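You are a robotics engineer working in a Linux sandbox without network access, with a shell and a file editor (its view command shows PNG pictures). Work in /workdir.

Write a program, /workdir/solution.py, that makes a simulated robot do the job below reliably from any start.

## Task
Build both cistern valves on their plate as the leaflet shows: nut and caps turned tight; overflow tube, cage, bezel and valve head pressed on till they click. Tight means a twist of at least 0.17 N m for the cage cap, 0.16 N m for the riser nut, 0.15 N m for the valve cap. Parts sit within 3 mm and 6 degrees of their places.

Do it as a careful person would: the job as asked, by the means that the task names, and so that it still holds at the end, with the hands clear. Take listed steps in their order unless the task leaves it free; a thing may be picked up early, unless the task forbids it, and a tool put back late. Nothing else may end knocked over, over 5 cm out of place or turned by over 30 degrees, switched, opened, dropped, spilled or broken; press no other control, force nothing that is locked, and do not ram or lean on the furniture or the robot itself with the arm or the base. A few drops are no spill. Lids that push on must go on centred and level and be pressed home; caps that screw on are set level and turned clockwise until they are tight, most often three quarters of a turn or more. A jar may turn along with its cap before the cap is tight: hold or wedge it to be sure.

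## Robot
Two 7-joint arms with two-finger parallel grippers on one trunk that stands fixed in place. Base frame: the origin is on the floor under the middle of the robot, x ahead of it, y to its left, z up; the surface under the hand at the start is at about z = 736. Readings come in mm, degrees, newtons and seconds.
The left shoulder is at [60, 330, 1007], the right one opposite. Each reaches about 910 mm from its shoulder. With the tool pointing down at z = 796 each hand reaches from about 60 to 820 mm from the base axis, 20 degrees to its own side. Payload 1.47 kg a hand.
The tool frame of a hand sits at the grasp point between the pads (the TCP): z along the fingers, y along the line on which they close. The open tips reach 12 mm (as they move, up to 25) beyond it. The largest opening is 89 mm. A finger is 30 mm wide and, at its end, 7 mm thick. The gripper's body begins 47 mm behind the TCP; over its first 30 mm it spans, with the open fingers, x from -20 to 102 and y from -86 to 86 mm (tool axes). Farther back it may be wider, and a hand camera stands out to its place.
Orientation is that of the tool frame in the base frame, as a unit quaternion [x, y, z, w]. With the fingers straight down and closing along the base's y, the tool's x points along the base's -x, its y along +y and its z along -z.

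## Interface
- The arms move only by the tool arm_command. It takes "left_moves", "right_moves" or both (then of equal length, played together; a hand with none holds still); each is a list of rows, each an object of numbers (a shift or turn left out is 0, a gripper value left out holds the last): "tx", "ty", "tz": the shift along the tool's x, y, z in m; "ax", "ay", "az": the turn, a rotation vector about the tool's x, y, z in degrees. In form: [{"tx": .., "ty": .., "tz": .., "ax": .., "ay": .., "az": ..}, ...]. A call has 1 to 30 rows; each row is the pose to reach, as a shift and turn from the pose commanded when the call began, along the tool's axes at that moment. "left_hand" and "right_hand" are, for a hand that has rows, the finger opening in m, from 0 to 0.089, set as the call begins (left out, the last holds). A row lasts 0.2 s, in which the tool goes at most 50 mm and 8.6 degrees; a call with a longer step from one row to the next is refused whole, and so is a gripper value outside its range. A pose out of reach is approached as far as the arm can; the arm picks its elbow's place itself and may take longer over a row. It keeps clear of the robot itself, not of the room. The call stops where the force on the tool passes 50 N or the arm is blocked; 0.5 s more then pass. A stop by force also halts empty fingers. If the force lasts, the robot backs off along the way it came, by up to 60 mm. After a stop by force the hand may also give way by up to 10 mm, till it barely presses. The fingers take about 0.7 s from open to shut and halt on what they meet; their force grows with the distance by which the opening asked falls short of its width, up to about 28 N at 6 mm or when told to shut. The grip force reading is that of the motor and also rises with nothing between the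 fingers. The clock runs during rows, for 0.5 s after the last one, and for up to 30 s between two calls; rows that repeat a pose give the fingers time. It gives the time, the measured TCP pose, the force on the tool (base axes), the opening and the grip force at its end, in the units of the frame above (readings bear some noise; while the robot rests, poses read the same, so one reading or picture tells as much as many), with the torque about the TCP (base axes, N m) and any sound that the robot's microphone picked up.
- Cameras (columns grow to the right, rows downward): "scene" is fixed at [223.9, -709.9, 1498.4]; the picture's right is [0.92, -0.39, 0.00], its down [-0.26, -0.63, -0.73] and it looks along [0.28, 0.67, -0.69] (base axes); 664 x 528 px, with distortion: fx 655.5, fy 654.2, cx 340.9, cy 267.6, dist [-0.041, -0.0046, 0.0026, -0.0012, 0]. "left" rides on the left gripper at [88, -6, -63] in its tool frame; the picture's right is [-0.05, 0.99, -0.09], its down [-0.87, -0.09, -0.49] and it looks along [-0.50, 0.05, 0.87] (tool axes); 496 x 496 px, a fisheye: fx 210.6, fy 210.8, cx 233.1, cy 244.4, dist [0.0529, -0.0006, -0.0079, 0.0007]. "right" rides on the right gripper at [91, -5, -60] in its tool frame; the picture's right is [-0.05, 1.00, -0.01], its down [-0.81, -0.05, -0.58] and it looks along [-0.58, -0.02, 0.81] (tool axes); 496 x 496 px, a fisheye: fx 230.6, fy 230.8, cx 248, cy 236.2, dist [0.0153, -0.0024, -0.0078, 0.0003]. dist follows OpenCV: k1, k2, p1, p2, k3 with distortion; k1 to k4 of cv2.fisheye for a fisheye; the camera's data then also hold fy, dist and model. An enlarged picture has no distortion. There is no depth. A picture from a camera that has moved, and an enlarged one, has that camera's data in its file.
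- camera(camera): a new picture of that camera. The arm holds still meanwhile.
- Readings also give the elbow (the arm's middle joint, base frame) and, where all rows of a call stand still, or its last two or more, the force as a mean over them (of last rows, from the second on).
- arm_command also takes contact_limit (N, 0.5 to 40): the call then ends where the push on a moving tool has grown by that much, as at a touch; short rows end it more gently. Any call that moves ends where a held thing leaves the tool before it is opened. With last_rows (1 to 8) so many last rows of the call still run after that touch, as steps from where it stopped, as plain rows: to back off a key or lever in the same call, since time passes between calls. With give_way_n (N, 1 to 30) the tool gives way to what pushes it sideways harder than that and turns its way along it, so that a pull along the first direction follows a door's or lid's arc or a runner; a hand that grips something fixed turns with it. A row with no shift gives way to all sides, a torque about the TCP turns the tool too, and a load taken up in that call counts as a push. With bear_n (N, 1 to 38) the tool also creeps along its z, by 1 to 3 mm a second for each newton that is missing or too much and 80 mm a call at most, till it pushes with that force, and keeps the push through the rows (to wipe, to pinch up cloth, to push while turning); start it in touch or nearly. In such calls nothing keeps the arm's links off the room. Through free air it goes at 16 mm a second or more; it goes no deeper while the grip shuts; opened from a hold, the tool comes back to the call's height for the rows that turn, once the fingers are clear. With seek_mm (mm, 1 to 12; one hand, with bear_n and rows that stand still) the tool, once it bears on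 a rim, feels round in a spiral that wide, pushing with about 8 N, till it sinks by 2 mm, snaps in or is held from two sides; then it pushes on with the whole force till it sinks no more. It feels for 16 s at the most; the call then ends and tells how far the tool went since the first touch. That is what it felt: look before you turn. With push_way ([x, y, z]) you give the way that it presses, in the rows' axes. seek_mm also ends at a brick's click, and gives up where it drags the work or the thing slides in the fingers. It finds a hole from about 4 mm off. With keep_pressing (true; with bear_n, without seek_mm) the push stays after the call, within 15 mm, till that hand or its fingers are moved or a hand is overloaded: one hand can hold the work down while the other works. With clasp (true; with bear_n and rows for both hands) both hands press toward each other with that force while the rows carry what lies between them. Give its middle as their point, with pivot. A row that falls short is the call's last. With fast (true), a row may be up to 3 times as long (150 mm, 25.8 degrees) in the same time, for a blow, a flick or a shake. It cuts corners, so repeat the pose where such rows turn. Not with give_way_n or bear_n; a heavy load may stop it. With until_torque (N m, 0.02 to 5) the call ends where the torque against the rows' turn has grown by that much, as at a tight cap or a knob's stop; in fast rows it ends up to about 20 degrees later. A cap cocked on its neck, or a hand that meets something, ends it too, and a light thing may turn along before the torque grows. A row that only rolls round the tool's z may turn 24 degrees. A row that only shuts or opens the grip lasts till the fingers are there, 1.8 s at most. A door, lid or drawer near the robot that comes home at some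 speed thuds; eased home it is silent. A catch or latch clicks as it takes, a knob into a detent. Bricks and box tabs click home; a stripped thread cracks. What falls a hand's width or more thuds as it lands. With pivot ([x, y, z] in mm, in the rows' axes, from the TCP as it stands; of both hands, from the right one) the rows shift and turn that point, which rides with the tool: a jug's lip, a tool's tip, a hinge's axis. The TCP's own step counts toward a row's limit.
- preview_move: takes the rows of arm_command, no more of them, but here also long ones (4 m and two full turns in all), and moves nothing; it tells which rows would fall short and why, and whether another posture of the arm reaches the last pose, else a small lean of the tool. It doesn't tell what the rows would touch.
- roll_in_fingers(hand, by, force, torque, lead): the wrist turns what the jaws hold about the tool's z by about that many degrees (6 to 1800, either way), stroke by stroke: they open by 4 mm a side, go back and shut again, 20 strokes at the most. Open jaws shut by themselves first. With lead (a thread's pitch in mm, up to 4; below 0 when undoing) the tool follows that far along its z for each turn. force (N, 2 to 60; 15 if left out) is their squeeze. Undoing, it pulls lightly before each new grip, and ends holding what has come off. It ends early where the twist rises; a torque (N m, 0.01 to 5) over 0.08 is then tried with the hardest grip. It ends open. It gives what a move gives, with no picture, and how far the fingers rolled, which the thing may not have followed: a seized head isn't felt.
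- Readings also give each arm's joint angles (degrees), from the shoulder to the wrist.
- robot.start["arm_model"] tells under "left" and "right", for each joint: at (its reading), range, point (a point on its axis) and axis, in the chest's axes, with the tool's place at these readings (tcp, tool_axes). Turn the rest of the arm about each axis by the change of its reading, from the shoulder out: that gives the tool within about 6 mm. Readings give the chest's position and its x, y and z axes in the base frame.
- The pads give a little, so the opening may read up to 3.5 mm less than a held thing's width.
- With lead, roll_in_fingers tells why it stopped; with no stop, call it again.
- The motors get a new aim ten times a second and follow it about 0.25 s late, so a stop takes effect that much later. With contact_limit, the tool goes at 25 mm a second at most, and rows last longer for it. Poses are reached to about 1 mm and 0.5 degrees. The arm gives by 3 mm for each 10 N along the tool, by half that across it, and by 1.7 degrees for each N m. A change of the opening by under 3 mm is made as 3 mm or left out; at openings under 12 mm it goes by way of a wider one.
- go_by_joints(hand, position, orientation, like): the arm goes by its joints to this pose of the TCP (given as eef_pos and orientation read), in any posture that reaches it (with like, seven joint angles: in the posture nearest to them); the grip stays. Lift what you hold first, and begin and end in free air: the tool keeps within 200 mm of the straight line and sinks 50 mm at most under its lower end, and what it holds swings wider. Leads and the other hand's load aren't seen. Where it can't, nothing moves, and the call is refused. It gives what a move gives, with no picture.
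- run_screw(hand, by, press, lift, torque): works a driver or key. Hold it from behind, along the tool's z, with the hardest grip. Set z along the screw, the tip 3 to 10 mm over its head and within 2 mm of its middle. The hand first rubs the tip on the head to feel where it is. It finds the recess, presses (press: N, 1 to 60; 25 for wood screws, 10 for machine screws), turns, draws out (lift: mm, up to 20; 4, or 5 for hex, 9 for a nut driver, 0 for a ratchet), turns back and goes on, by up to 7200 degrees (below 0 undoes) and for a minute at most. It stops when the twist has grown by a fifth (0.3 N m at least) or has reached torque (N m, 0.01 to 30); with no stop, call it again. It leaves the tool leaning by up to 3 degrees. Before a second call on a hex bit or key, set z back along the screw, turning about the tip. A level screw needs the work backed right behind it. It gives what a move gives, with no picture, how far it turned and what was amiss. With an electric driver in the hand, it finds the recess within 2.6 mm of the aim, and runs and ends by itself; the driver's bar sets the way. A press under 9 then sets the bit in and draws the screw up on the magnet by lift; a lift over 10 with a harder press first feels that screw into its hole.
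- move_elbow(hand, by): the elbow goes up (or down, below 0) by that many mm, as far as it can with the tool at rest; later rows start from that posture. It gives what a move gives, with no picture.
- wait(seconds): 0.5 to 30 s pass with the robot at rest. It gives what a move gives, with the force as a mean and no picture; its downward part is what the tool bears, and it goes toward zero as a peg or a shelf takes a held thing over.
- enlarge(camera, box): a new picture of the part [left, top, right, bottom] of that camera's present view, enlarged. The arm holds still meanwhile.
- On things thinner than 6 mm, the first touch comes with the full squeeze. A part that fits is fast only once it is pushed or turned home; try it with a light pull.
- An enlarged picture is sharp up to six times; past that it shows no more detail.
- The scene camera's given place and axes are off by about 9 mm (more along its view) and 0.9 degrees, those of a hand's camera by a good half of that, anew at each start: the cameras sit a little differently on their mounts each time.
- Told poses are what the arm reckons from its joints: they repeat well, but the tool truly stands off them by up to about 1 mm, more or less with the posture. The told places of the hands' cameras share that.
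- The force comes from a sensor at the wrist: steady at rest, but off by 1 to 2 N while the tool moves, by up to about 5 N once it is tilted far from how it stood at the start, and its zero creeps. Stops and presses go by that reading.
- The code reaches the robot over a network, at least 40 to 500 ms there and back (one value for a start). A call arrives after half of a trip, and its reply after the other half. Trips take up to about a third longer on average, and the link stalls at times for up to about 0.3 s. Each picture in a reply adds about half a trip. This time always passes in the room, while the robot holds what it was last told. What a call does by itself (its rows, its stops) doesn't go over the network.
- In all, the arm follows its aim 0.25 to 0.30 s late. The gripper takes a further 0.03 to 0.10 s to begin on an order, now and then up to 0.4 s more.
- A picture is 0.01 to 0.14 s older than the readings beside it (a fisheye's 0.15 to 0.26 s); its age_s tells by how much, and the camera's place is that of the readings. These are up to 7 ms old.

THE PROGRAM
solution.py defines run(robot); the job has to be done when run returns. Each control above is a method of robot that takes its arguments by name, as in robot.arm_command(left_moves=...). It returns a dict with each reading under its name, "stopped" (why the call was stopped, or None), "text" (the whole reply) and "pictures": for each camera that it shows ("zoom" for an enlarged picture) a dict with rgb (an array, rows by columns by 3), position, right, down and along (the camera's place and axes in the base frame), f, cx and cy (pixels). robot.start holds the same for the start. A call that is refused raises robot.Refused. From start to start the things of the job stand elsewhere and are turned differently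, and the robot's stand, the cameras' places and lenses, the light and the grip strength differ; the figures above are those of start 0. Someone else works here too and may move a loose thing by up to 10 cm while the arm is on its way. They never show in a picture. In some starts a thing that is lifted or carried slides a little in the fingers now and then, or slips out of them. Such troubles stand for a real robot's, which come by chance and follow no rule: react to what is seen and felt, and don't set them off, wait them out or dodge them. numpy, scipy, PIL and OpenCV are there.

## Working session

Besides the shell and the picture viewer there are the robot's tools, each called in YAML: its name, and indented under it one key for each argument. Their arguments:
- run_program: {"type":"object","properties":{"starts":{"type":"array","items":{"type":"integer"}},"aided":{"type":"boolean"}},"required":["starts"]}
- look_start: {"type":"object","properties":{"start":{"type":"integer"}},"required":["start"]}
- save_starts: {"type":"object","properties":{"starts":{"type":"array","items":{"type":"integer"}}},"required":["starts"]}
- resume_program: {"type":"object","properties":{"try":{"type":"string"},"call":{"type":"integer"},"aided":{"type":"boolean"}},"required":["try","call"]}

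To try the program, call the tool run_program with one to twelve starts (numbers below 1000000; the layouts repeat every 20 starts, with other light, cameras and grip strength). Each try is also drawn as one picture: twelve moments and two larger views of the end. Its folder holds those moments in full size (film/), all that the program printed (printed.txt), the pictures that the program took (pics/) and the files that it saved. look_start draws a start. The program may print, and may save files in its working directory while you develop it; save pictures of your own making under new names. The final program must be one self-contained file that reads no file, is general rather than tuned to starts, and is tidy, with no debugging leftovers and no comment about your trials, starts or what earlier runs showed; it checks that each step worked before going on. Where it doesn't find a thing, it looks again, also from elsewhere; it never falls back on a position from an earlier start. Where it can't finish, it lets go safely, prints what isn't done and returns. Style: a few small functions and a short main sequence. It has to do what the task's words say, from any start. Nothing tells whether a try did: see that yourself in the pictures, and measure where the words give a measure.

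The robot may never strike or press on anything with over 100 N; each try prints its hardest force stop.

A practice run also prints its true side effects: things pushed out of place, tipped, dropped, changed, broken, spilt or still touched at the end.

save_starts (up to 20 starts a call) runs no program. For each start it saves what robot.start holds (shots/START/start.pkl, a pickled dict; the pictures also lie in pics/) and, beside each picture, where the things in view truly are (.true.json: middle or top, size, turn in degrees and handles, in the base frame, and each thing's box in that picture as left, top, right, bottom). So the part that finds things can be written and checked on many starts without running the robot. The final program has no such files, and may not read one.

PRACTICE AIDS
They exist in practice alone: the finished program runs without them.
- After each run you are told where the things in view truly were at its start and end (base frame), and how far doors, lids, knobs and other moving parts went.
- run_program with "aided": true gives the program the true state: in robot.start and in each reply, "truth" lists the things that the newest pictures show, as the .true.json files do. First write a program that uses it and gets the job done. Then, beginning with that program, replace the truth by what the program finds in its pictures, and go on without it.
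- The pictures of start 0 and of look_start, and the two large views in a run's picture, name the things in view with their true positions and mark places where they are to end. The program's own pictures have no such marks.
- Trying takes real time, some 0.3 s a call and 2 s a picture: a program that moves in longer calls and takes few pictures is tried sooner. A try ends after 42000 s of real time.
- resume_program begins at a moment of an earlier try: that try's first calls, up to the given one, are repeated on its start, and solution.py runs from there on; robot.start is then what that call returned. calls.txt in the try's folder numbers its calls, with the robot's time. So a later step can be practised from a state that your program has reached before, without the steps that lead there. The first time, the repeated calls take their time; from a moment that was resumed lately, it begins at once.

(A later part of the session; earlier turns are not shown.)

```bash
cd /workdir && wc -l src/*.py && cat src/1_parts.py src/2_vision.py
```

```text
  296 src/1_parts.py
  152 src/2_vision.py
  302 src/3_arm.py
  148 src/4_survey.py
  142 src/5_work.py
  240 src/6_hands.py
  207 src/7_fit.py
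  102 src/8_main.py
 1589 total
"""Builds the fill valve and the flush valve on their plate, in the leaflet's order.

Every part is a body of revolution. It is found, and later measured in the hand, by fitting its
outline to the edges in the hand cameras' pictures. Units: mm, degrees, newtons, base frame.
"""
import itertools
from contextlib import suppress
from dataclasses import dataclass, replace

import cv2
import numpy as np
from scipy import ndimage
from scipy.interpolate import make_interp_spline
from scipy.spatial import ConvexHull, cKDTree
from scipy.spatial.transform import Rotation

UP = np.array([0, 0, 1.0])
FLAT = np.array([1, 1, 0.0])


class Trouble(Exception):
    """A step did not go as it should."""


# ---------------------------------------------------------------- geometry

def norm(v):
    return np.linalg.norm(v, axis=-1)


def unit(v):
    return v / np.maximum(norm(v), 1e-9)[..., None]


def turn(vector):
    return Rotation.from_rotvec(vector, degrees=True).as_matrix()


def turn_vector(matrix):
    return Rotation.from_matrix(matrix).as_rotvec(degrees=True)


def swing(a, b):
    """The shortest turn from direction a to direction b, as a vector."""
    axis = np.cross(a, b)
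    return unit(axis) * np.degrees(np.arctan2(norm(axis), a @ b))


def heading(angle):
    return np.array([np.cos(np.radians(angle)), np.sin(np.radians(angle)), 0])


def bearing(v):
    return np.degrees(np.arctan2(v[1], v[0]))


def wrap(angle, period=360):
    return (angle + period / 2) % period - period / 2


def frame(z, x):
    y = unit(np.cross(z, x))
    return np.array([np.cross(y, unit(z)), y, unit(z)]).T


def grid(xs, ys, zs):
    return np.stack(np.meshgrid(xs, ys, zs, indexing="ij"), -1).reshape(-1, 3)


# ---------------------------------------------------------------- the parts

class Shape:
    """A body of revolution, from closed sections of (radius, height[, chamfer]) corners."""

    def __init__(self, *sections):
        loops = []
        for section in sections:
            points = np.array([corner[:2] for corner in section], float)
            loop = []
            for a, b, c, corner in zip(np.roll(points, 1, 0), points, np.roll(points, -1, 0), section):
                loop += [b + corner[2] * unit(end - b) for end in (a, c)] if corner[2:] else [b]
            loops.append(np.array(loop))
        self.corner = np.vstack(loops)
        self.side = np.vstack([np.roll(loop, -1, 0) - loop for loop in loops])
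        self.normal = unit(self.side)[:, ::-1] * [1, -1]
        self.last_normal = unit(np.vstack([loop - np.roll(loop, 1, 0) for loop in loops]))[:, ::-1] * [1, -1]
        self.radius, self.height = self.corner.max(0)
        self.skin = np.array([r * heading(angle) + z * UP
                              for r, z in self.along_sides(np.ceil(norm(self.side) / 6))[1]
                              for angle in np.linspace(0, 360, int(r) + 2)[1:]])

    def along_sides(self, counts):
        counts = counts.astype(int)
        side = np.repeat(np.arange(len(counts)), counts)
        share = np.concatenate([(np.arange(n) + 0.5) / max(n, 1) for n in counts])
        return side, self.corner[side] + share[:, None] * self.side[side]

    def radius_between(self, low, high):
        ends = np.sort([self.corner[:, 1], self.corner[:, 1] + self.side[:, 1]], 0)
        return self.corner[(ends[1] > low) & (ends[0] < high), 0].max()

    def hides(self, points, eye):
        """Which lines of sight from the points to the eye pass through the shape."""
        ray, start = unit(eye - points)[:, None], points[:, None]
        (r0, z0), (dr, dz) = self.corner.T, self.side.T
        dz = np.where(abs(dz) < 0.01, 0.01, dz)
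        r, dr = r0 + dr / dz * (start[..., 2] - z0), dr / dz * ray[..., 2]
        a = (ray * ray) @ FLAT - dr * dr + 1e-12
        b = (ray * start) @ FLAT - r * dr
        square = b * b - a * ((start * start) @ FLAT - r * r)
        way = (np.sqrt(abs(square)) * np.array([1, -1])[:, None, None] - b) / a
        share = (start[..., 2] + way * ray[..., 2] - z0) / dz
        return ((square > 0) & (way > 0.3) & (share > 0) & (share < 1)).any((0, 2))

    def outline(self, distance, height, count):
        """Points and tangents of the edges seen from (distance, 0, height), and which are contours."""
        angle = np.arange(count) * 2 * np.pi / count
        cos, sin = np.cos(angle), np.sin(angle)
        r, z = self.corner.T[..., None]
        one, other = [n[:, :1] * (distance * cos - r) + n[:, 1:] * (height - z) > 0
                      for n in (self.normal, self.last_normal)]
        i, j = np.nonzero((one | other) & (r > 0))
        edges = [np.c_[r[i, 0] * cos[j], r[i, 0] * sin[j], z[i, 0], -sin[j], cos[j], 0 * j, (one ^ other)[i, j]]]
        i, at = self.along_sides(np.where(self.normal[:, 0] > 0.3, norm(self.side) * count / 120, 0))
        (r, z), (dr, dz) = at.T, unit(self.side[i]).T
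        cos = (r + dr / dz * (height - z)) / max(distance, 1e-6)
        for sin in np.sqrt(abs(1 - cos * cos)) * [[1], [-1]]:
            edges.append(np.c_[r * cos, r * sin, z, dr * cos, dr * sin, dz, r > 0][abs(cos) < 1])
        edges = np.vstack(edges)
        edges = edges[~self.hides(edges[:, :3], np.array([distance, 0, height]))]
        return edges[:, :3], edges[:, 3:6], edges[:, 6] > 0


def ring(inner, outer, height, chamfer=0.8):
    return Shape([(inner, 0, chamfer), (outer, 0, chamfer), (outer, height), (inner, height)])


SHAPES = {
    "seat": Shape([(30, 6), (30, 0), (35.7, 0), (35.7, 8), (32.55, 8), (32.55, 16.15, 1.3), (28.5, 16.15, 1.8),
                   (28.5, 6.15), (19.18, 6.15)]),
    "outlet": Shape([(0, 6), (19.18, 6.15), (0, 6.15)]),
    "inlet": Shape([(0, 0), (15.2, 0), (15.2, 18.1), (8.7, 18.1), (8.7, 56.6), (6.5, 56.6), (6.5, 18), (0, 18)]),
    "cone washer": Shape([(9.25, 0, 0.6), (14.4, 0), (14.4, 5.5), (13.15, 7.55), (9.25, 7.55)]),
    "outlet seal": Shape([(11.1, 0), (27.75, 0, 1.2), (27.75, 3.7), (14.25, 3.7), (14.25, 17.1), (11.1, 17.1, 0.85)]),
    "grit filter": Shape([(0, 0), (5.55, 0, 0.9), (5.55, 11.4), (8.05, 11.4, 0.5), (8.05, 20.8), (6.5, 20.8),
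                          (0, 20.8)]),
    "overflow tube": Shape([(7, 0), (10.55, 0, 0.7), (10.55, 11.8), (13.5, 11.8), (13.5, 23), (18.3, 23, 0.4),
                            (18.3, 26.5), (13.5, 26.5), (13.5, 103.9, 1), (11.5, 103.9), (11.5, 14), (7, 14)]),
    "riser pipe": Shape([(9.15, 0, 0.85), (14.8, 0), (14.8, 3.15), (12.3, 3.15), (12.3, 90, 0.75), (9.15, 90)]),
    "half flush float": ring(14, 21.15, 25),
    "riser nut": Shape([(15.75, 0, 0.8), (19.55, 0), (19.55, 22.7, 0.9), (12.8, 22.7), (12.8, 19.6), (15.75, 19.6)]),
    "float spacer": ring(14, 17.3, 17.1),
    "float stop": ring(13.05, 16.5, 13.3),
    "full flush float": ring(14, 21.15, 17.1),
    "fill float": ring(13, 25.95, 40, 1.45),
    "valve cage": Shape([(32.6, 0, 0.6), (35.6, 0), (35.6, 10.5), (32.6, 10.5)],
                        [(22.45, 37.1), (25, 37.1), (25, 98.5), (20.85, 107.5), (20.85, 117.3), (18.3, 117.3),
                         (18.3, 102.5), (22.45, 98)]),
    "valve head": Shape([(12.7, 0, 0.85), (15.85, 0), (15.85, 12.6), (18.2, 14.6), (18.2, 28.7, 0.6),
                         (15.2, 28.7, 0.5), (15.2, 18.6), (0, 18.6), (0, 13.2), (12.7, 13.2)]),
    "cage cap": Shape([(21.5, 0, 0.9), (24.95, 0), (24.95, 14.5), (13.5, 14.5), (13.5, 23.95, 0.8), (7.95, 23.95),
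                       (7.95, 11.1), (21.5, 11.1)]),
    "diaphragm": Shape([(0, 0), (14.45, 0, 1.2), (14.45, 4), (6.15, 4), (6.15, 15.2), (0, 15.2)]),
    "button bezel": Shape([(14.7, 0), (17.35, 0), (17.35, 9.3), (23.2, 11.5), (23.2, 27.2), (23.75, 27.2),
                           (23.75, 28.7), (20.5, 28.7), (20.5, 13.2), (0, 13.2), (0, 9.5), (14.7, 9.5)]),
    "valve cap": Shape([(18.75, 0, 0.8), (21.95, 0), (21.95, 17.1, 1.2), (0, 17.1), (0, 14.5), (18.75, 14.5)]),
    "ring button": ring(11.15, 19.2, 22.8),
    "centre button": Shape([(0, 0), (10.55, 0, 0.8), (10.55, 26.3, 1.3), (0, 26.3)]),
}
TINTS = {  # log red/green and log blue/green against the plate; the other parts are white, grey or black
    "outlet seal": (0.9, -0.15), "grit filter": (-0.27, -0.33), "half flush float": (-0.17, 0.33),
    "float spacer": (0.3, -1.15), "float stop": (0.6, -0.6), "full flush float": (-0.34, -0.5),
    "fill float": (-0.43, -0.07), "diaphragm": (0.9, -0.2), "valve cap": (-0.44, 0.48), "ring button": (0.17, -0.16),
}
RUBBER = {"cone washer": 1.8, "outlet seal": 8}  # by how much the fingers squeeze them
PITCH = 2  # of the threads
CAGE_REST = (45.5, 5)  # where the lying cage bears at its wide end (radius, height)


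@dataclass(frozen=True)
class Step:
    """One part's turn in the leaflet."""
    name: str
    post: str  # what it is centred on
    level: float  # its lower face above the plate, once home
    hold: float  # how far below its top the fingertips reach
    rest: float = 0  # how far above home it stops by itself
    push: float = 4  # N that it may take to go home
    clicks: bool = False
    torque: float = 0  # N m, if it screws on
    neck: float = 0  # how far up inside it the bore narrows to its post


LEAFLET = [
    Step("cone washer", "inlet", 19, 6.5, 0, 10),
    Step("outlet seal", "outlet", 7, 12.5, 10, 22),
    Step("grit filter", "inlet", 45.6, 7.5, 7, 36),
    Step("overflow tube", "outlet seal", 12.6, 30, 5, 42, clicks=True),
    Step("riser pipe", "inlet", 26.6, 30),
    Step("half flush float", "overflow tube", 41, 9),
    Step("riser nut", "riser pipe", 10.6, 7, 13, torque=0.16, neck=19.6),
    Step("float spacer", "overflow tube", 66.2, 13),
    Step("float stop", "riser pipe", 33.7, 6),
    Step("full flush float", "overflow tube", 83.3, 13),
    Step("fill float", "riser pipe", 47.4, 25),
    Step("valve cage", "seat", 8.6, 45, 2, 42, clicks=True),
    Step("valve head", "riser pipe", 102.4, 16, 10.5, 42, clicks=True),
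    Step("cage cap", "valve cage", 115.4, 15, 4, torque=0.17),
    Step("diaphragm", "valve head", 121.6, 5.5),
    Step("button bezel", "cage cap", 130.5, 16, 2.5, 42, clicks=True),
    Step("valve cap", "valve head", 123.4, 6.5, 4, torque=0.15),
    Step("ring button", "button bezel", 143.8, 6),
    Step("centre button", "ring button", 143.8, 6),
]


@dataclass(frozen=True)
class Body:
    """A part at a place: the middle of its lower face, the way to its top, and the kit's size."""
    name: str
    foot: np.ndarray
    axis: np.ndarray
    scale: float
    squash: tuple = (0, 0, 0)  # which way, and by what share, the fingers flatten it

    @property
    def shape(self):
        return SHAPES[self.name]

    @property
    def height(self):
        return self.shape.height * self.scale

    @property
    def radius(self):
        return self.shape.radius * self.scale

    @property
    def middle(self):
        return self.foot + self.axis * self.height / 2

    @property
    def top(self):
        return self.foot + self.axis * self.height

    @property
    def upright(self):
        return self.axis[2] > 0.9

    @property
    def standing(self):
        return abs(self.axis[2]) > 0.9

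    @property
    def reversed(self):
        return self.spun(180 * (heading(0) if self.standing else UP))

    @property
    def axes(self):
        return frame(self.axis, np.array([0.7, 0.3, 0.65]))

    @property
    def skin(self):
        return self.foot + self.scale * self.shape.skin @ self.axes.T

    def moved(self, shift, rotation=np.eye(3)):
        return replace(self, foot=rotation @ self.foot + shift, axis=rotation @ self.axis, squash=rotation @ self.squash)

    def spun(self, vector):
        return self.moved(-self.middle).moved(self.middle, turn(vector))

    def lowered_to(self, level):
        return self.moved((level - self.skin[:, 2].min()) * UP)

    def hides(self, points, eye):
        own = self.axes / self.scale
        return self.shape.hides((points - self.foot) @ own, (eye - self.foot) @ own)

    def outline(self, eye, count):
        axes = frame(self.axis, eye - self.foot + 1e-6)
        distance, _, height = (eye - self.foot) @ axes / self.scale
        points, tangents, contour = self.shape.outline(distance, height, count)
        axes = axes - np.outer(self.squash, unit(np.array(self.squash)) @ axes)
        return self.foot + self.scale * points @ axes.T, tangents @ axes.T, contour


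def lying(name, scale, angle):
    """The part at rest on its side, with its middle over the origin and its top toward the angle."""
    shape = SHAPES[name]
    corners = np.vstack([shape.corner, CAGE_REST]) if name == "valve cage" else shape.corner
    faces = ConvexHull(corners).equations
    faces = faces[faces[:, 0] > 0.5]
    rises = -faces[:, 1] * shape.height / 2 - faces[:, 2]
    across, along, _ = faces[rises.argmin()]
    axis = across * heading(angle) - along * UP
    return Body(name, scale * (rises.min() * UP - axis * shape.height / 2), axis, scale)


# ---------------------------------------------------------------- seeing

PIXEL = 0.6  # mm a pixel at which outlines are searched for


@dataclass(eq=False)
class View:
    """A pinhole picture, with the camera's place and what rides in front of it: the hand and its load."""
    image: np.ndarray
    eye: np.ndarray
    axes: np.ndarray
    focal: float
    centre: np.ndarray
    riders: list
    white: np.ndarray
    directions: np.ndarray = None

    def project(self, points):
        local = (points - self.eye) @ self.axes
        return local[..., :2] / local[..., 2:] * self.focal + self.centre

    def sample(self, image, points, outside=np.nan):
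        return cv2.remap(image, self.project(points).astype("f"), None, cv2.INTER_LINEAR, borderValue=(outside,) * 3)

    def edge_map(self, near):
        """For each pixel, how clear an edge is and which way it runs (as a doubled angle)."""
        if self.directions is None:
            size = max(1, PIXEL * self.focal / ((near - self.eye) @ self.axes[:, 2]))
            image = cv2.GaussianBlur(self.image, (0, 0), 0.6 * size)
            slope = (cv2.Sobel(image, -1, 1, 0) + 1j * cv2.Sobel(image, -1, 0, 1)) * np.float32(size / 8)
            square = np.nan_to_num((slope ** 2).sum(2) * (image.mean(2) + 25) ** -2)
            square /= abs(square) + 0.03 ** 2
            self.directions = cv2.GaussianBlur(np.dstack([square.real, square.imag]), (0, 0), size)
        return self.directions

    def shows(self, points, others=()):
        shown = (self.sample(self.image, points[None])[0, :, 0] >= 0) & ((points - self.eye) @ self.axes[:, 2] > 0)
        for thing in (*self.riders, *others):
            shown[shown] = ~thing.hides(points[shown], self.eye)
        return shown

    def outline(self, body, others=(), count=48):
        """The body's edge points that this view can show, their tangents and weights."""
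        points, tangents, contour = body.outline(self.eye, count)
        shown = self.shows(points, others)
        return points[shown], tangents[shown], np.where(contour[shown], 1, 0.25)

    def edges(self, points, tangents, span):
        """The way across the outline at each point, how far off the nearest edge is, and how clear."""
        across = unit(np.cross(points - self.eye, tangents))
        step = max(span / 8, 0.6 * np.median((points - self.eye) @ self.axes[:, 2]) / self.focal)
        offsets = np.arange(-9, 10) * step
        line = points[:, None] + offsets[:, None] * across[:, None]
        values = sum(self.sample(self.image, line + k * tangents[:, None]) for k in (-0.6, 0, 0.6)) / 3
        change = np.nan_to_num(norm(values[:, 2:] - values[:, :-2]) / (values.mean((1, 2))[:, None] + 25))
        a, b, c = change[:, :-2], change[:, 1:-1], change[:, 2:]
        peaks = b * (b >= np.maximum(a, c))
        best = np.arange(len(points)), (peaks * np.exp(-(offsets[2:-2] / span) ** 2)).argmax(1)
        fine = np.clip(0.5 * (c - a) / (2 * b - a - c + 1e-9), -1, 1)
        return across, offsets[2:-2][best[1]] + step * fine[best], np.minimum(peaks[best] / 0.08, 1) ** 2

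    def tint(self, points):
        red, green, blue = np.log(np.median(np.nan_to_num(self.sample(self.image, points[None])[0]), 0) + 8)
        return np.array([red - green, blue - green])

    def off_colour(self, body, others=()):
        """How far the picture's colour is from the body's, in multiples of the usual spread."""
        points, tint = body.skin[self.shows(body.skin, (body, *others))], np.array(TINTS.get(body.name, (0.05, -0.05)))
        return norm(self.tint(points) - self.white - tint) / (0.08 + 0.25 * norm(tint)) if len(points) else 0


def mosaic(views, level):
    """Joins pictures taken from one place into one that looks straight down."""
    eye = views[0].eye
    xs, ys = np.arange(360, -190, -PIXEL), np.arange(330, -330, -PIXEL)
    points = (grid(xs, ys, [level - eye[2]]) + eye).reshape(len(xs), len(ys), 3)
    inset = np.minimum(np.arange(496), np.arange(496)[::-1])
    feather = np.clip(np.minimum.outer(inset, inset) - 1, 0, 25).astype("f")
    image = total = 0
    for view in views:
        weight = view.sample(feather, points, 0)[..., None]
        image, total = image + weight * view.sample(view.image, points, 0), total + weight
    return View(image / np.where(total > 0, total, np.nan), eye, frame(-UP, heading(-90)), (eye[2] - level) / PIXEL,
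                np.array([ys[0], xs[0]]) / PIXEL, views[0].riders, views[0].white)


def scan(body, views, shifts, others=()):
    """For each of the body's shifted places, how well the edges there run along its outline."""
    scores, total = np.zeros(len(shifts)), 10
    for view in views:
        points, tangents, weights = view.outline(body, others, 24)
        if len(points):
            way = (unit(view.project(points + tangents) - view.project(points)) @ [1, 1j]) ** 2
            found = view.sample(view.edge_map(body.middle), points + shifts[:, None], 0)
            scores -= (found[..., 0] * way.real + found[..., 1] * way.imag) @ weights
            total += weights.sum()
    return scores / total


def search(body, views, shifts):
    """The best of the shifted places: (score, body)."""
    scores = scan(body, views, shifts)
    return scores.max(), body.moved(shifts[scores.argmax()])


def fit(body, views, shift, tilt=0, others=()):
    """Draws the outline onto the edges; gives the share of it that then lies on edges, and the body.

    Shift (to the picture's right, ahead, up) and tilt say how far off the first guess may be.
    """
    ways = np.kron(np.eye(2), frame(UP, views[0].axes[:, 0]))
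    trust = ways / (np.array([*shift, tilt, tilt, tilt]) + 1e-3) ** 2 @ ways.T
    change, match = np.zeros(6), 0
    for span in (2, 1.4, 1, 0.7, 0.5, 0.5):
        matrix, vector, match, total = trust.copy(), -trust @ change, 0, 10
        for view in views:
            points, tangents, weights = view.outline(body, others)
            if len(points):
                across, offsets, clear = view.edges(points, tangents, span)
                slopes = np.c_[across, np.radians(np.cross(points - body.middle, across))]
                match, total = match + weights @ (clear * np.exp(-(offsets / 0.5) ** 2)), total + weights.sum()
                weights = 4 * weights * clear / (1 + (3 * offsets / span) ** 2) ** 2
                matrix += slopes.T * weights @ slopes
                vector += slopes.T @ (weights * offsets)
        step = np.linalg.solve(matrix, vector)
        change, match = change + step, match / total
        axis = turn(step[3:6]) @ body.axis
        body = replace(body, foot=body.middle + step[:3] - axis * body.height / 2, axis=axis)
    return match, body


def locate(body, views, shifts, shift, tilt, others=()):
    """Fits the body where it is expected and at the likeliest of the shifted places: (match, body)."""
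    scores, fits = scan(body, views, shifts, others), []
    for _ in range(5):
        best = shifts[scores.argmax()]
        scores[norm(shifts - best) < 1.3] = -1
        fits.append(fit(body.moved(best), views, shift, tilt, others))
    near, far = fit(body, views, shift, tilt, others), max(fits, key=first)
    return far if far[0] > near[0] + 0.05 else near


def around(reach, rise=0, step=1.0):
    """Shifts to all sides, and up and down."""
    ways = [step * np.arange(-(limit // step), limit // step + 1) for limit in (reach, reach, rise)]
    return grid(*ways)


def first(pair):
    return pair[0]
```

```bash
cd /workdir && cat src/3_arm.py src/4_survey.py
```

```text
# ---------------------------------------------------------------- the arms

OPEN = 88.0
PALM = -46.0  # along the tool, from the TCP


def fingertip(width):
    """How far the tips reach beyond the TCP at this opening."""
    return np.sqrt(55 ** 2 - (width / 2 - 9) ** 2) - 30


@dataclass(frozen=True)
class Hand:
    """The gripper at a pose and an opening, as a set of boxes."""
    at: np.ndarray
    axes: np.ndarray
    width: float

    @property
    def boxes(self):
        half, tip = self.width / 2, fingertip(self.width)
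        finger = np.array([[(-15, half, tip - 8), (15, half + 7, tip)],
                           [(-16, half, tip - 42), (16, half + 13, tip - 8)],
                           [(-18, half, -80), (18, 53 + 0.76 * half, tip - 42)]])
        rest = [[(-20, -50, -80), (29, 50, PALM)], [(-55, -45, -135), (75, 45, -80)],
                [(70, -32, -105), (116, 24, -56)], [(-55, -55, -300), (55, 55, -135)]]
        return np.vstack([finger, np.sort(finger * [1, -1, 1], 1), rest])

    @property
    def lowest(self):
        return self.at[2] + (self.boxes * self.axes[2]).min(1).sum(1).min()

    @property
    def skin(self):
        points = [grid(*np.linspace(low, high, 8).T) for low, high in self.boxes]
        return self.at + np.vstack(points) @ self.axes.T

    def moved(self, shift, rotation=np.eye(3)):
        return Hand(rotation @ self.at + shift, rotation @ self.axes, self.width)

    def back(self, way):
        return self.moved(-way * self.axes[:, 2])

    def opened(self, by):
        return replace(self, width=min(OPEN, self.width + by))

    def gap(self, points, limit=40):
        """The least distance to the points; below zero if one is inside."""
        local = (points - self.at) @ self.axes
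        local = local[(abs(local - [30, 0, -137]) < np.array([86, 87, 163]) + limit).all(1), None]
        low, high = self.boxes.transpose(1, 0, 2)
        out = np.maximum(low - local, local - high)
        return (norm(np.maximum(out, 0)) + np.minimum(out.max(2), 0)).min(initial=limit)

    def hides(self, points, eye):
        start, way = (eye - self.at) @ self.axes, (points - eye) @ self.axes + 1e-9
        cuts = (self.boxes[:6] + [[-1], [1]] - start) / way[:, None, None]
        return (np.maximum(cuts.min(2).max(2), 0) < np.minimum(cuts.max(2).min(2), 1)).any(1)


def pointing_down(angle, lean=0):
    """Tool axes with the camera toward the angle and the fingers leaning toward the camera's side."""
    return frame(-UP, heading(angle)) @ turn([0, lean, 0])


class Arm:
    """One arm with its camera, and what it holds."""

    def __init__(self, robot, name):
        self.robot, self.name, self.side = robot, name, 1 if name == "left" else -1
        self.shoulder = np.array([60, 330 * self.side, robot.start["chest position"][2]])
        self.held = None  # a Body, in the tool's frame
        self.clicks = 0  # how many it has heard, less the pops of parts that came loose
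        self.datum = np.zeros(3)  # added to its readings, so that both arms agree on the table's level
        self.read(robot.start)
        self.aim = self.hand  # the commanded pose, which the measured one wavers around
        self.lens = robot.start["pictures"][name]
        self.eye = (self.lens["position"] - self.hand.at) @ self.hand.axes
        self.sight = self.hand.axes.T @ camera_axes(self.lens)
        self.mount = np.zeros(6)  # how the camera truly sits: shift and turn in its own axes
        self.white = np.zeros(2)  # the tint that it gives the plate

    def read(self, reply):
        self.reply = reply
        self.hand = Hand(self.datum + reply[self.name + "_eef_pos"],
                         Rotation.from_quat(reply[self.name + "_orientation"]).as_matrix(),
                         reply[self.name + "_grip_width"])
        self.force, self.moment = np.array(reply[self.name + "_force"]), np.array(reply[self.name + "_moment"])
        heard = str(reply.get("heard"))
        self.clicks += ("snap" in heard or "click" in heard) - ("pop" in heard)
        return reply

    def holds(self, body):
        self.held = body.moved(-self.hand.at @ self.hand.axes, self.hand.axes.T)

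    @property
    def load(self):
        return self.held and self.held.moved(self.hand.at, self.hand.axes)

    @property
    def gripping(self):
        return self.hand.width > 5 and self.reply[self.name + "_grip_force"] > 3

    def slack(self, hand):
        """How much farther the wrist could be from the shoulder."""
        wrist = (hand.back(247).at - self.shoulder) @ hand.axes
        return 645 - np.hypot(wrist[2], norm(wrist[:2]) - 76)

    def leeway(self, hand):
        """How much nearer the wrist could come to the trunk or to the other arm's shoulder."""
        wrist = hand.back(247).at[:2]
        return min(norm(wrist) - 240, norm(wrist - self.shoulder[:2] * [1, -1]) - 360, norm(wrist - self.shoulder[:2]) - 170)

    def within_reach(self, hand):
        for _ in range(4):
            hand = hand.moved(unit((hand.at - self.shoulder) * FLAT) * min(0, self.slack(hand)))
            hand = hand.moved(heading(180) * min(0, self.leeway(hand) + 10))
        return hand

    def bend(self, hand):
        """The angle between the forearm and the tool, with the elbow up."""
        wrist = hand.back(247).at - self.shoulder
        wrist -= 76 * frame(hand.axes[:, 2], wrist)[:, 0]
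        drop = np.degrees(np.arccos(min(1, (norm(wrist) ** 2 + 351 ** 2 - 298 ** 2) / (702 * norm(wrist))))) + 13
        return norm(swing(turn(drop * unit(np.cross(UP, wrist))) @ unit(wrist), hand.axes[:, 2]))

    def attitude(self, hand):
        """The tool's lean from straight down (x, y) and its roll against the way from the shoulder."""
        lean = swing(-UP, hand.axes[:, 2])
        roll = bearing(turn(-lean) @ hand.axes[:, 0]) - bearing(hand.at - self.shoulder)
        middle = 25 * self.side * np.sign(self.reply[self.name + "_joint angles"][6])
        return lean + UP * (middle + wrap(roll - middle))

    def between(self, start, end, shares):
        """Poses on the straight way between two, rolling the way that the wrist can."""
        a, b = [self.attitude(hand) + UP * bearing(hand.at - self.shoulder) for hand in (start, end)]
        return [Hand(start.at + s * (end.at - start.at), turn((a + s * (b - a)) * FLAT)
                     @ pointing_down(a[2] + s * (b[2] - a[2])), end.width) for s in shares]

    def path(self, *hands):
        """The rows' poses from here through the given ones."""
        poses = []
        for start, end in zip((self.aim, *hands), hands):
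            tenth = self.between(start, end, [0.1])[0]
            count = int(max(norm(end.at - start.at) / 45, 10 * norm(turn_vector(start.axes.T @ tenth.axes)) / 7.5)) + 1
            poses += self.between(start, end, np.arange(1, count + 1) / count)
        return [self.within_reach(pose) for pose in poses]

    def rows(self, poses):
        at, axes = self.aim.at, self.aim.axes
        steps = [np.r_[(pose.at - at) @ axes / 1000, turn_vector(axes.T @ pose.axes)].tolist() for pose in poses]
        return {self.name + "_moves": [dict(zip(("tx", "ty", "tz", "ax", "ay", "az"), step)) for step in steps]}

    def follow(self, poses, width=None, **options):
        """Runs through the poses; tells whether something stopped the arm."""
        if width is not None:
            options[self.name + "_hand"] = float(np.clip(width, 0, OPEN)) / 1000
        while poses:
            opening = self.hand.width
            stopped = self.read(self.robot.arm_command(**self.rows(poses[:22]), **options))["stopped"]
            self.aim = self.hand if stopped else poses[:22][-1]
            if not stopped:
                poses = poses[22:]
            elif "left the tool" in stopped and self.hand.width > opening - 3:  # a light hold also sets this off
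                poses = self.path(*poses[int(stopped.split()[3]) - 1:])
            else:
                return True
        return False

    def go(self, *hands, width=None):
        poses = self.path(*hands)
        stopped = self.follow(poses + 2 * poses[-1:], width)
        miss = norm(self.hand.at - poses[-1].at)
        self.aim = self.between(self.aim, self.hand, [0.3 if miss < 2 else 1])[0]
        if stopped or miss > 8:
            raise Trouble(f"the {self.name} arm did not get where it should")

    def untwist(self, height):
        """If the joints have wound up toward their ends, unwinds them at that height, near the shoulder."""
        joints = np.array(self.reply[self.name + "_joint angles"])
        if (abs(joints[[0, 2, 4]]) > (155 if self.held else [115, 115, 140])).any() or joints[5] < 0:
            way, back = bearing(self.hand.at - self.shoulder), self.aim
            hand = Hand((self.shoulder + 450 * heading(way)) * FLAT + height * UP, pointing_down(way), back.width)
            self.aim = self.hand
            self.follow(self.path(hand))
            with suppress(self.robot.Refused):
                self.read(self.robot.go_by_joints(hand=self.name, position=(hand.at - self.datum).tolist(),
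                                                  orientation=Rotation.from_matrix(hand.axes).as_quat().tolist(),
                                                  like=[-self.side * way, 10, 0, 100, 0, 70, 0]))
            self.aim = self.hand
            self.go(back.moved((height - back.at[2]) / 2 * UP), back)

    def line(self, goal, step):
        """Poses on the straight way to the goal, so many mm apart."""
        count = int(norm(goal.at - self.aim.at) / step) + 1
        return self.between(self.aim, goal, np.arange(1, count + 1) / count)

    def feel(self, goal, force, step):
        """Goes slowly to the goal; tells whether it touched something on the way."""
        return self.follow(self.line(goal, step), contact_limit=force)

    def touch(self, hand, reach):
        """Feels for the table where the camera saw it; gives how far off it is, and corrects the camera's place."""
        if self.feel(hand.moved((reach + 3) * UP), 4, 5) or not self.feel(hand.moved(-reach * UP), 3, 1.5):
            raise Trouble(f"the {self.name} hand did not feel the table")
        self.press(2, hand.at[2] - reach)
        rise = (self.hand.at - hand.at) * UP
        self.mount[:3] += rise @ hand.axes @ self.sight
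        return rise

    def grip(self, width):
        self.follow([self.aim], width)

    def centre_on(self, point):
        """Gets the point midway between the open fingers."""
        for _ in range(5):
            across = self.hand.axes[:, 1]
            off = (point - self.hand.at) @ across
            if abs(off) > 0.35:
                self.follow([self.aim.moved(off * across)])

    def take_hold(self, centre, width):
        """Shuts the fingers on a fixed thing in stages, so as not to knock it; gives its centre as they feel it."""
        self.centre_on(centre)
        for opening in (width + 2, width - 1, 0):
            self.grip(opening)
        if abs(self.hand.width - width) > 4:
            raise Trouble("the fingers missed what they should hold")
        across = self.hand.axes[:, 1]
        return centre + across * ((self.hand.at - centre) @ across)

    @property
    def strain(self):
        """The force on the hand, with its tipping torque counted as a side force on top of a valve."""
        return self.force + np.cross(self.moment, UP) / 0.15

    def wrench(self, centre):
        """The strain, and the twist about the vertical through the centre."""
        return np.r_[self.strain, (self.moment + np.cross(self.hand.at - centre, self.force) / 1000)[2]]

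    def press(self, force, floor=0):
        """Pushes straight down until it takes that force, clicks or the TCP is at the floor; then eases off.

        The arm bends outward under the push, which each step makes up for.
        """
        start, rest, clicks = self.aim, self.strain, self.clicks
        outward = unit((start.at - self.shoulder) * FLAT)
        for _ in range(40):
            push = self.strain - rest
            if self.clicks != clicks or push[2] > force or self.hand.at[2] < floor + 0.5:
                break
            sideways = (0.15 * push + 0.012 * push[2] * (start.at - self.hand.at)) * FLAT - 0.25 * outward * (push[2] > 2)
            self.follow([self.aim.moved(sideways - min(2, self.hand.at[2] - floor) * UP)])
        self.follow(self.line(replace(start, at=self.hand.at), 3))

    def seek(self):
        """Taps round the spot where the load has caught, until it sinks."""
        start = self.aim
        ways = [heading(bearing(start.axes[:, 0]) + angle) for angle in (0, 180, 60, 240, 120, 300)]
        for shift in [np.zeros(3)] + [reach * way for reach in (1.5, 3) for way in ways]:
            if shift.any():
                self.follow([self.aim.moved(2.5 * UP)])
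                self.feel(start.moved(shift + 2.5 * UP), 3, 1)
                self.feel(self.hand.moved(-5.5 * UP), 2, 1)
            self.press(6, start.at[2] - 3)
            if self.hand.at[2] < start.at[2] - 2:
                return True
        self.follow([self.aim.moved(2.5 * UP)])
        self.feel(start.moved(2.5 * UP), 3, 1)
        return False

    def enlarge(self, way, spread):
        """A picture in that direction from the camera, reaching so many degrees to each side."""
        way, lens = way @ self.hand.axes @ self.sight, self.lens
        angle = np.arctan2(norm(way[:2]), way[2])
        pixel = unit(way[:2]) * lens["f"] * angle * (1 + lens["dist"][0] * angle ** 2) + [lens["cx"], lens["cy"]]
        half = lens["f"] * np.radians(spread)
        box = np.clip(np.r_[pixel - half, pixel + half], [0, 0, 20, 20], [476, 476, 496, 496])
        picture = self.robot.enlarge(camera=self.name, box=box.astype(int).tolist())["pictures"]["zoom"]
        axes = camera_axes(picture)
        return View(cv2.GaussianBlur(picture["rgb"].astype("f"), (0, 0), 0.8),
                    self.datum + picture["position"] + axes @ self.mount[:3], axes @ turn(self.mount[3:]),
                    picture["f"], np.array([picture["cx"], picture["cy"]]) - 0.5,
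                    [self.hand, self.load] if self.held else [self.hand], self.white)

    def look(self, body, margin=10):
        """An enlarged picture of the place where the body should be."""
        camera = self.hand.at + self.hand.axes @ self.eye
        rays = unit(body.skin - camera)
        way = unit(rays.min(0) + rays.max(0))
        return self.enlarge(way, np.degrees(np.arccos((rays @ way).min()) + margin / norm(body.middle - camera)))

    def overview(self, level):
        """A wide picture of the table under the camera."""
        ways = [turn([side, 0, 0]) @ turn([0, -ahead, 0]) @ -UP for side in (-29, 0, 29) for ahead in (-6, 25)]
        return mosaic([self.enlarge(way, 17.5) for way in ways], level)


def camera_axes(picture):
    return np.array([picture["right"], picture["down"], picture["along"]]).T


# ---------------------------------------------------------------- what lies where

CELL = 1.5
PLATE = grid(np.linspace(-117.3, 126.7, 50), np.linspace(-57.2, 57.2, 24), [0])  # from between its two posts
PLATE_HEIGHT = 11.2


def bare_table(views, ground):
    """Which of the ground points show as smooth table in some view."""
    bare = np.zeros(ground.shape[:2], bool)
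    for view in views:
        edges = norm(view.sample(view.edge_map(ground[0, 0]), ground)) + 0 * view.sample(view.image, ground)[..., 0]
        labels = ndimage.label(ndimage.binary_erosion(edges < 0.15 + 3 * np.nanmedian(edges)))[0]
        bare |= ndimage.binary_dilation(labels == np.bincount(labels.ravel())[1:].argmax() + 1, iterations=2)
    return bare


def grown(mask, by):
    if by < 0:
        return ~grown(~mask, -by)
    return ndimage.distance_transform_edt(~mask) * CELL <= by


def rests(name, scale, fallen):
    """The ways in which a part can rest on the origin."""
    upright = Body(name, np.zeros(3), UP, scale)
    sides = [lying(name, scale, angle) for angle in range(0, 360, 4 if upright.height > 60 else 8)]
    return [upright] + [upright.reversed] * fallen + sides * bool(fallen or upright.shape.height > 95)


def sightings(poses, views, cells, covered):
    """The likeliest places of a part among the cells: [(match, body, the view that shows it best)]."""
    found = []
    for pose in poses:
        places = cells
        for end in () if pose.standing else (pose.foot, pose.top):
            places = places[covered(places + 0.8 * end)]
        patches = (places // [70, 70, 5]) @ [100, 1, 10000]
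        for patch in np.unique(patches):
            shifts = places[patches == patch]
            body = pose.moved(shifts.mean(0))
            near = sorted(views, key=lambda view: norm(view.eye - body.foot))[:4]
            near = [view for view in near if view.shows(body.middle[None])[0]]
            found += [(*search(body, near[:2], shifts - shifts.mean(0)), near)] if near else []
    return [(*max((fit(pose, near[:3], *leeway(body)) for pose in slopes(body)), key=first), near[0])
            for _, body, near in sorted(found, key=first)[-10:]]


def slopes(body):
    """The body, and if it lies, also at the other slopes that a rib or the plate's edge under it would give."""
    return [body.spun(angle * unit(np.cross(UP, body.axis))) for angle in ([0] if body.standing else [0, -4, 4, -8, 8])]


def leeway(body):
    """How far the place and the tilt of a part on the table may be off its first guess."""
    return ((3, 3, 0.7), 0) if body.standing else ((3, 3, 3), 5)


class Bench:
    """What is known of the table and of the things on it."""

    def __init__(self):
        self.level, self.scale = 740.0, 1.0
        self.fitted, self.loose = {}, {}
        self.clicks = 0  # how many the fitted parts have given
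        self.hands = []  # that hold a valve meanwhile
        self.fallen = set()  # the parts that have left the fingers, and may now lie any way
        self.misses = []  # sightings that a closer look did not bear out
        self.clutter = self.spots = np.zeros((0, 3))

    @property
    def plate(self):
        seat, inlet = self.fitted["seat"].foot, self.fitted["inlet"].foot
        return (seat + inlet) / 2 + self.scale * PLATE @ frame(UP, seat - inlet).T

    def obstacles(self, *but):
        bodies = [body for name, body in {**self.fitted, **self.loose}.items() if name not in but]
        return np.vstack([self.clutter] + [thing.skin for thing in bodies + self.hands])

    def beside(self, body):
        """The obstacles other than the body and the valve that it is on."""
        return self.obstacles(body.name, *[other.name for other in self.stack(body)])

    def home(self, step):
        """The part of this step where it belongs."""
        post = self.fitted[step.post]
        level = min(body.foot[2] for body in (post, *self.stack(post))) + step.level * self.scale
        return Body(step.name, post.top * FLAT + level * UP, UP, self.scale)

    def stack(self, body):
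        """The other fitted things on the same axis."""
        return [other for other in self.fitted.values()
                if other.name != body.name and norm((other.foot - body.foot) * FLAT) < 30]

    def recentre(self, post):
        """Notes where a fitted thing was just seen, and the rest of its valve with it."""
        level = self.fitted[post.name].foot[2]
        for body in self.stack(post):
            self.fitted[body.name] = replace(body, foot=post.foot + (body.foot[2] - level) * UP, axis=UP)
        self.fitted[post.name] = post

    def take_stock(self, views, names, least=0.12):
        """Finds the named parts in the overviews, and at first what else there is to keep clear of."""
        xs, ys = np.arange(100, 1040, CELL), np.arange(-750, 750, CELL)
        ground = grid(xs, ys, [self.level]).reshape(len(xs), len(ys), 3)
        bare = ~grown(grown(~bare_table(views, ground), -2), 2)
        plate = cKDTree(self.plate[:, :2]).query(ground[..., :2], distance_upper_bound=4)[0] < 4
        large = grown(grown(~bare & ~plate, -60), 64)
        covered = grown(grown(~bare & ~plate & ~large, 18), -16)
        cells, wide = ground[grown(covered, -4)], grown(covered | plate, 3)
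        if self.fallen & set(names):
            posts = np.array([self.fitted[post].foot for post in ("seat", "inlet")])
            deck = ground[plate] * FLAT + posts[0] * UP
            cells = np.vstack([cells, deck[(norm(deck[:, None] - posts) > [42, 22]).all(1)]])

        def is_covered(points):
            return wide[tuple(np.clip(((points - ground[0, 0])[:, :2] / CELL).astype(int), 0, [len(xs) - 1, len(ys) - 1]).T)]

        guesses = []
        for name in names:
            poses = rests(name, self.scale, name in self.fallen)
            for match, body, view in sightings(poses, views, cells, is_covered):
                doubt = sum(miss.name == name and overlap(miss, body) for miss in self.misses)
                guesses.append((match - 0.03 * view.off_colour(body) ** 2 - 0.1 * doubt, body))
        for score, body in sorted(guesses, key=first, reverse=True):
            if score > least and body.name not in self.loose and not any(overlap(body, b) for b in self.loose.values()):
                self.loose[body.name] = body
        if len(self.spots):
            return
        known = [self.plate]
        for body in self.loose.values():
            eye = min((view.eye for view in views), key=lambda eye: norm(eye - body.middle))
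            known += [body.skin, eye + (body.skin - eye) * (self.level - eye[2]) / (body.skin - eye)[:, 2:]]
        known = cKDTree(np.vstack(known)[:, :2])
        odd = ground[::3, ::3][(~bare & ~large)[::3, ::3]]
        odd = odd[known.query(odd[:, :2])[0] > 14] + 13 * UP
        depth = np.cumsum(ndimage.maximum_filter1d(large, 30, 1) & (xs[:, None] > self.plate[:, 0].max()), 0) * CELL
        leaflet = (ground + 2.4 * depth[..., None] * UP)[::3, ::8][((depth > 0) & (depth < 120))[::3, ::8]]
        self.clutter = np.vstack([self.plate, odd, leaflet[abs(leaflet[:, 1] - self.plate[:, 1].mean()) < 450]])
        self.spots = ground[::16, ::16][grown(~large & ~plate, -45)[::16, ::16]]


def overlap(a, b):
    """Whether two parts would have to be in each other."""
    cores = [np.linspace(body.foot, body.top, 9)[2:-2] * FLAT for body in (a, b)]
    return norm(cores[0][:, None] - cores[1]).min() < 0.6 * (a.radius + b.radius)
```

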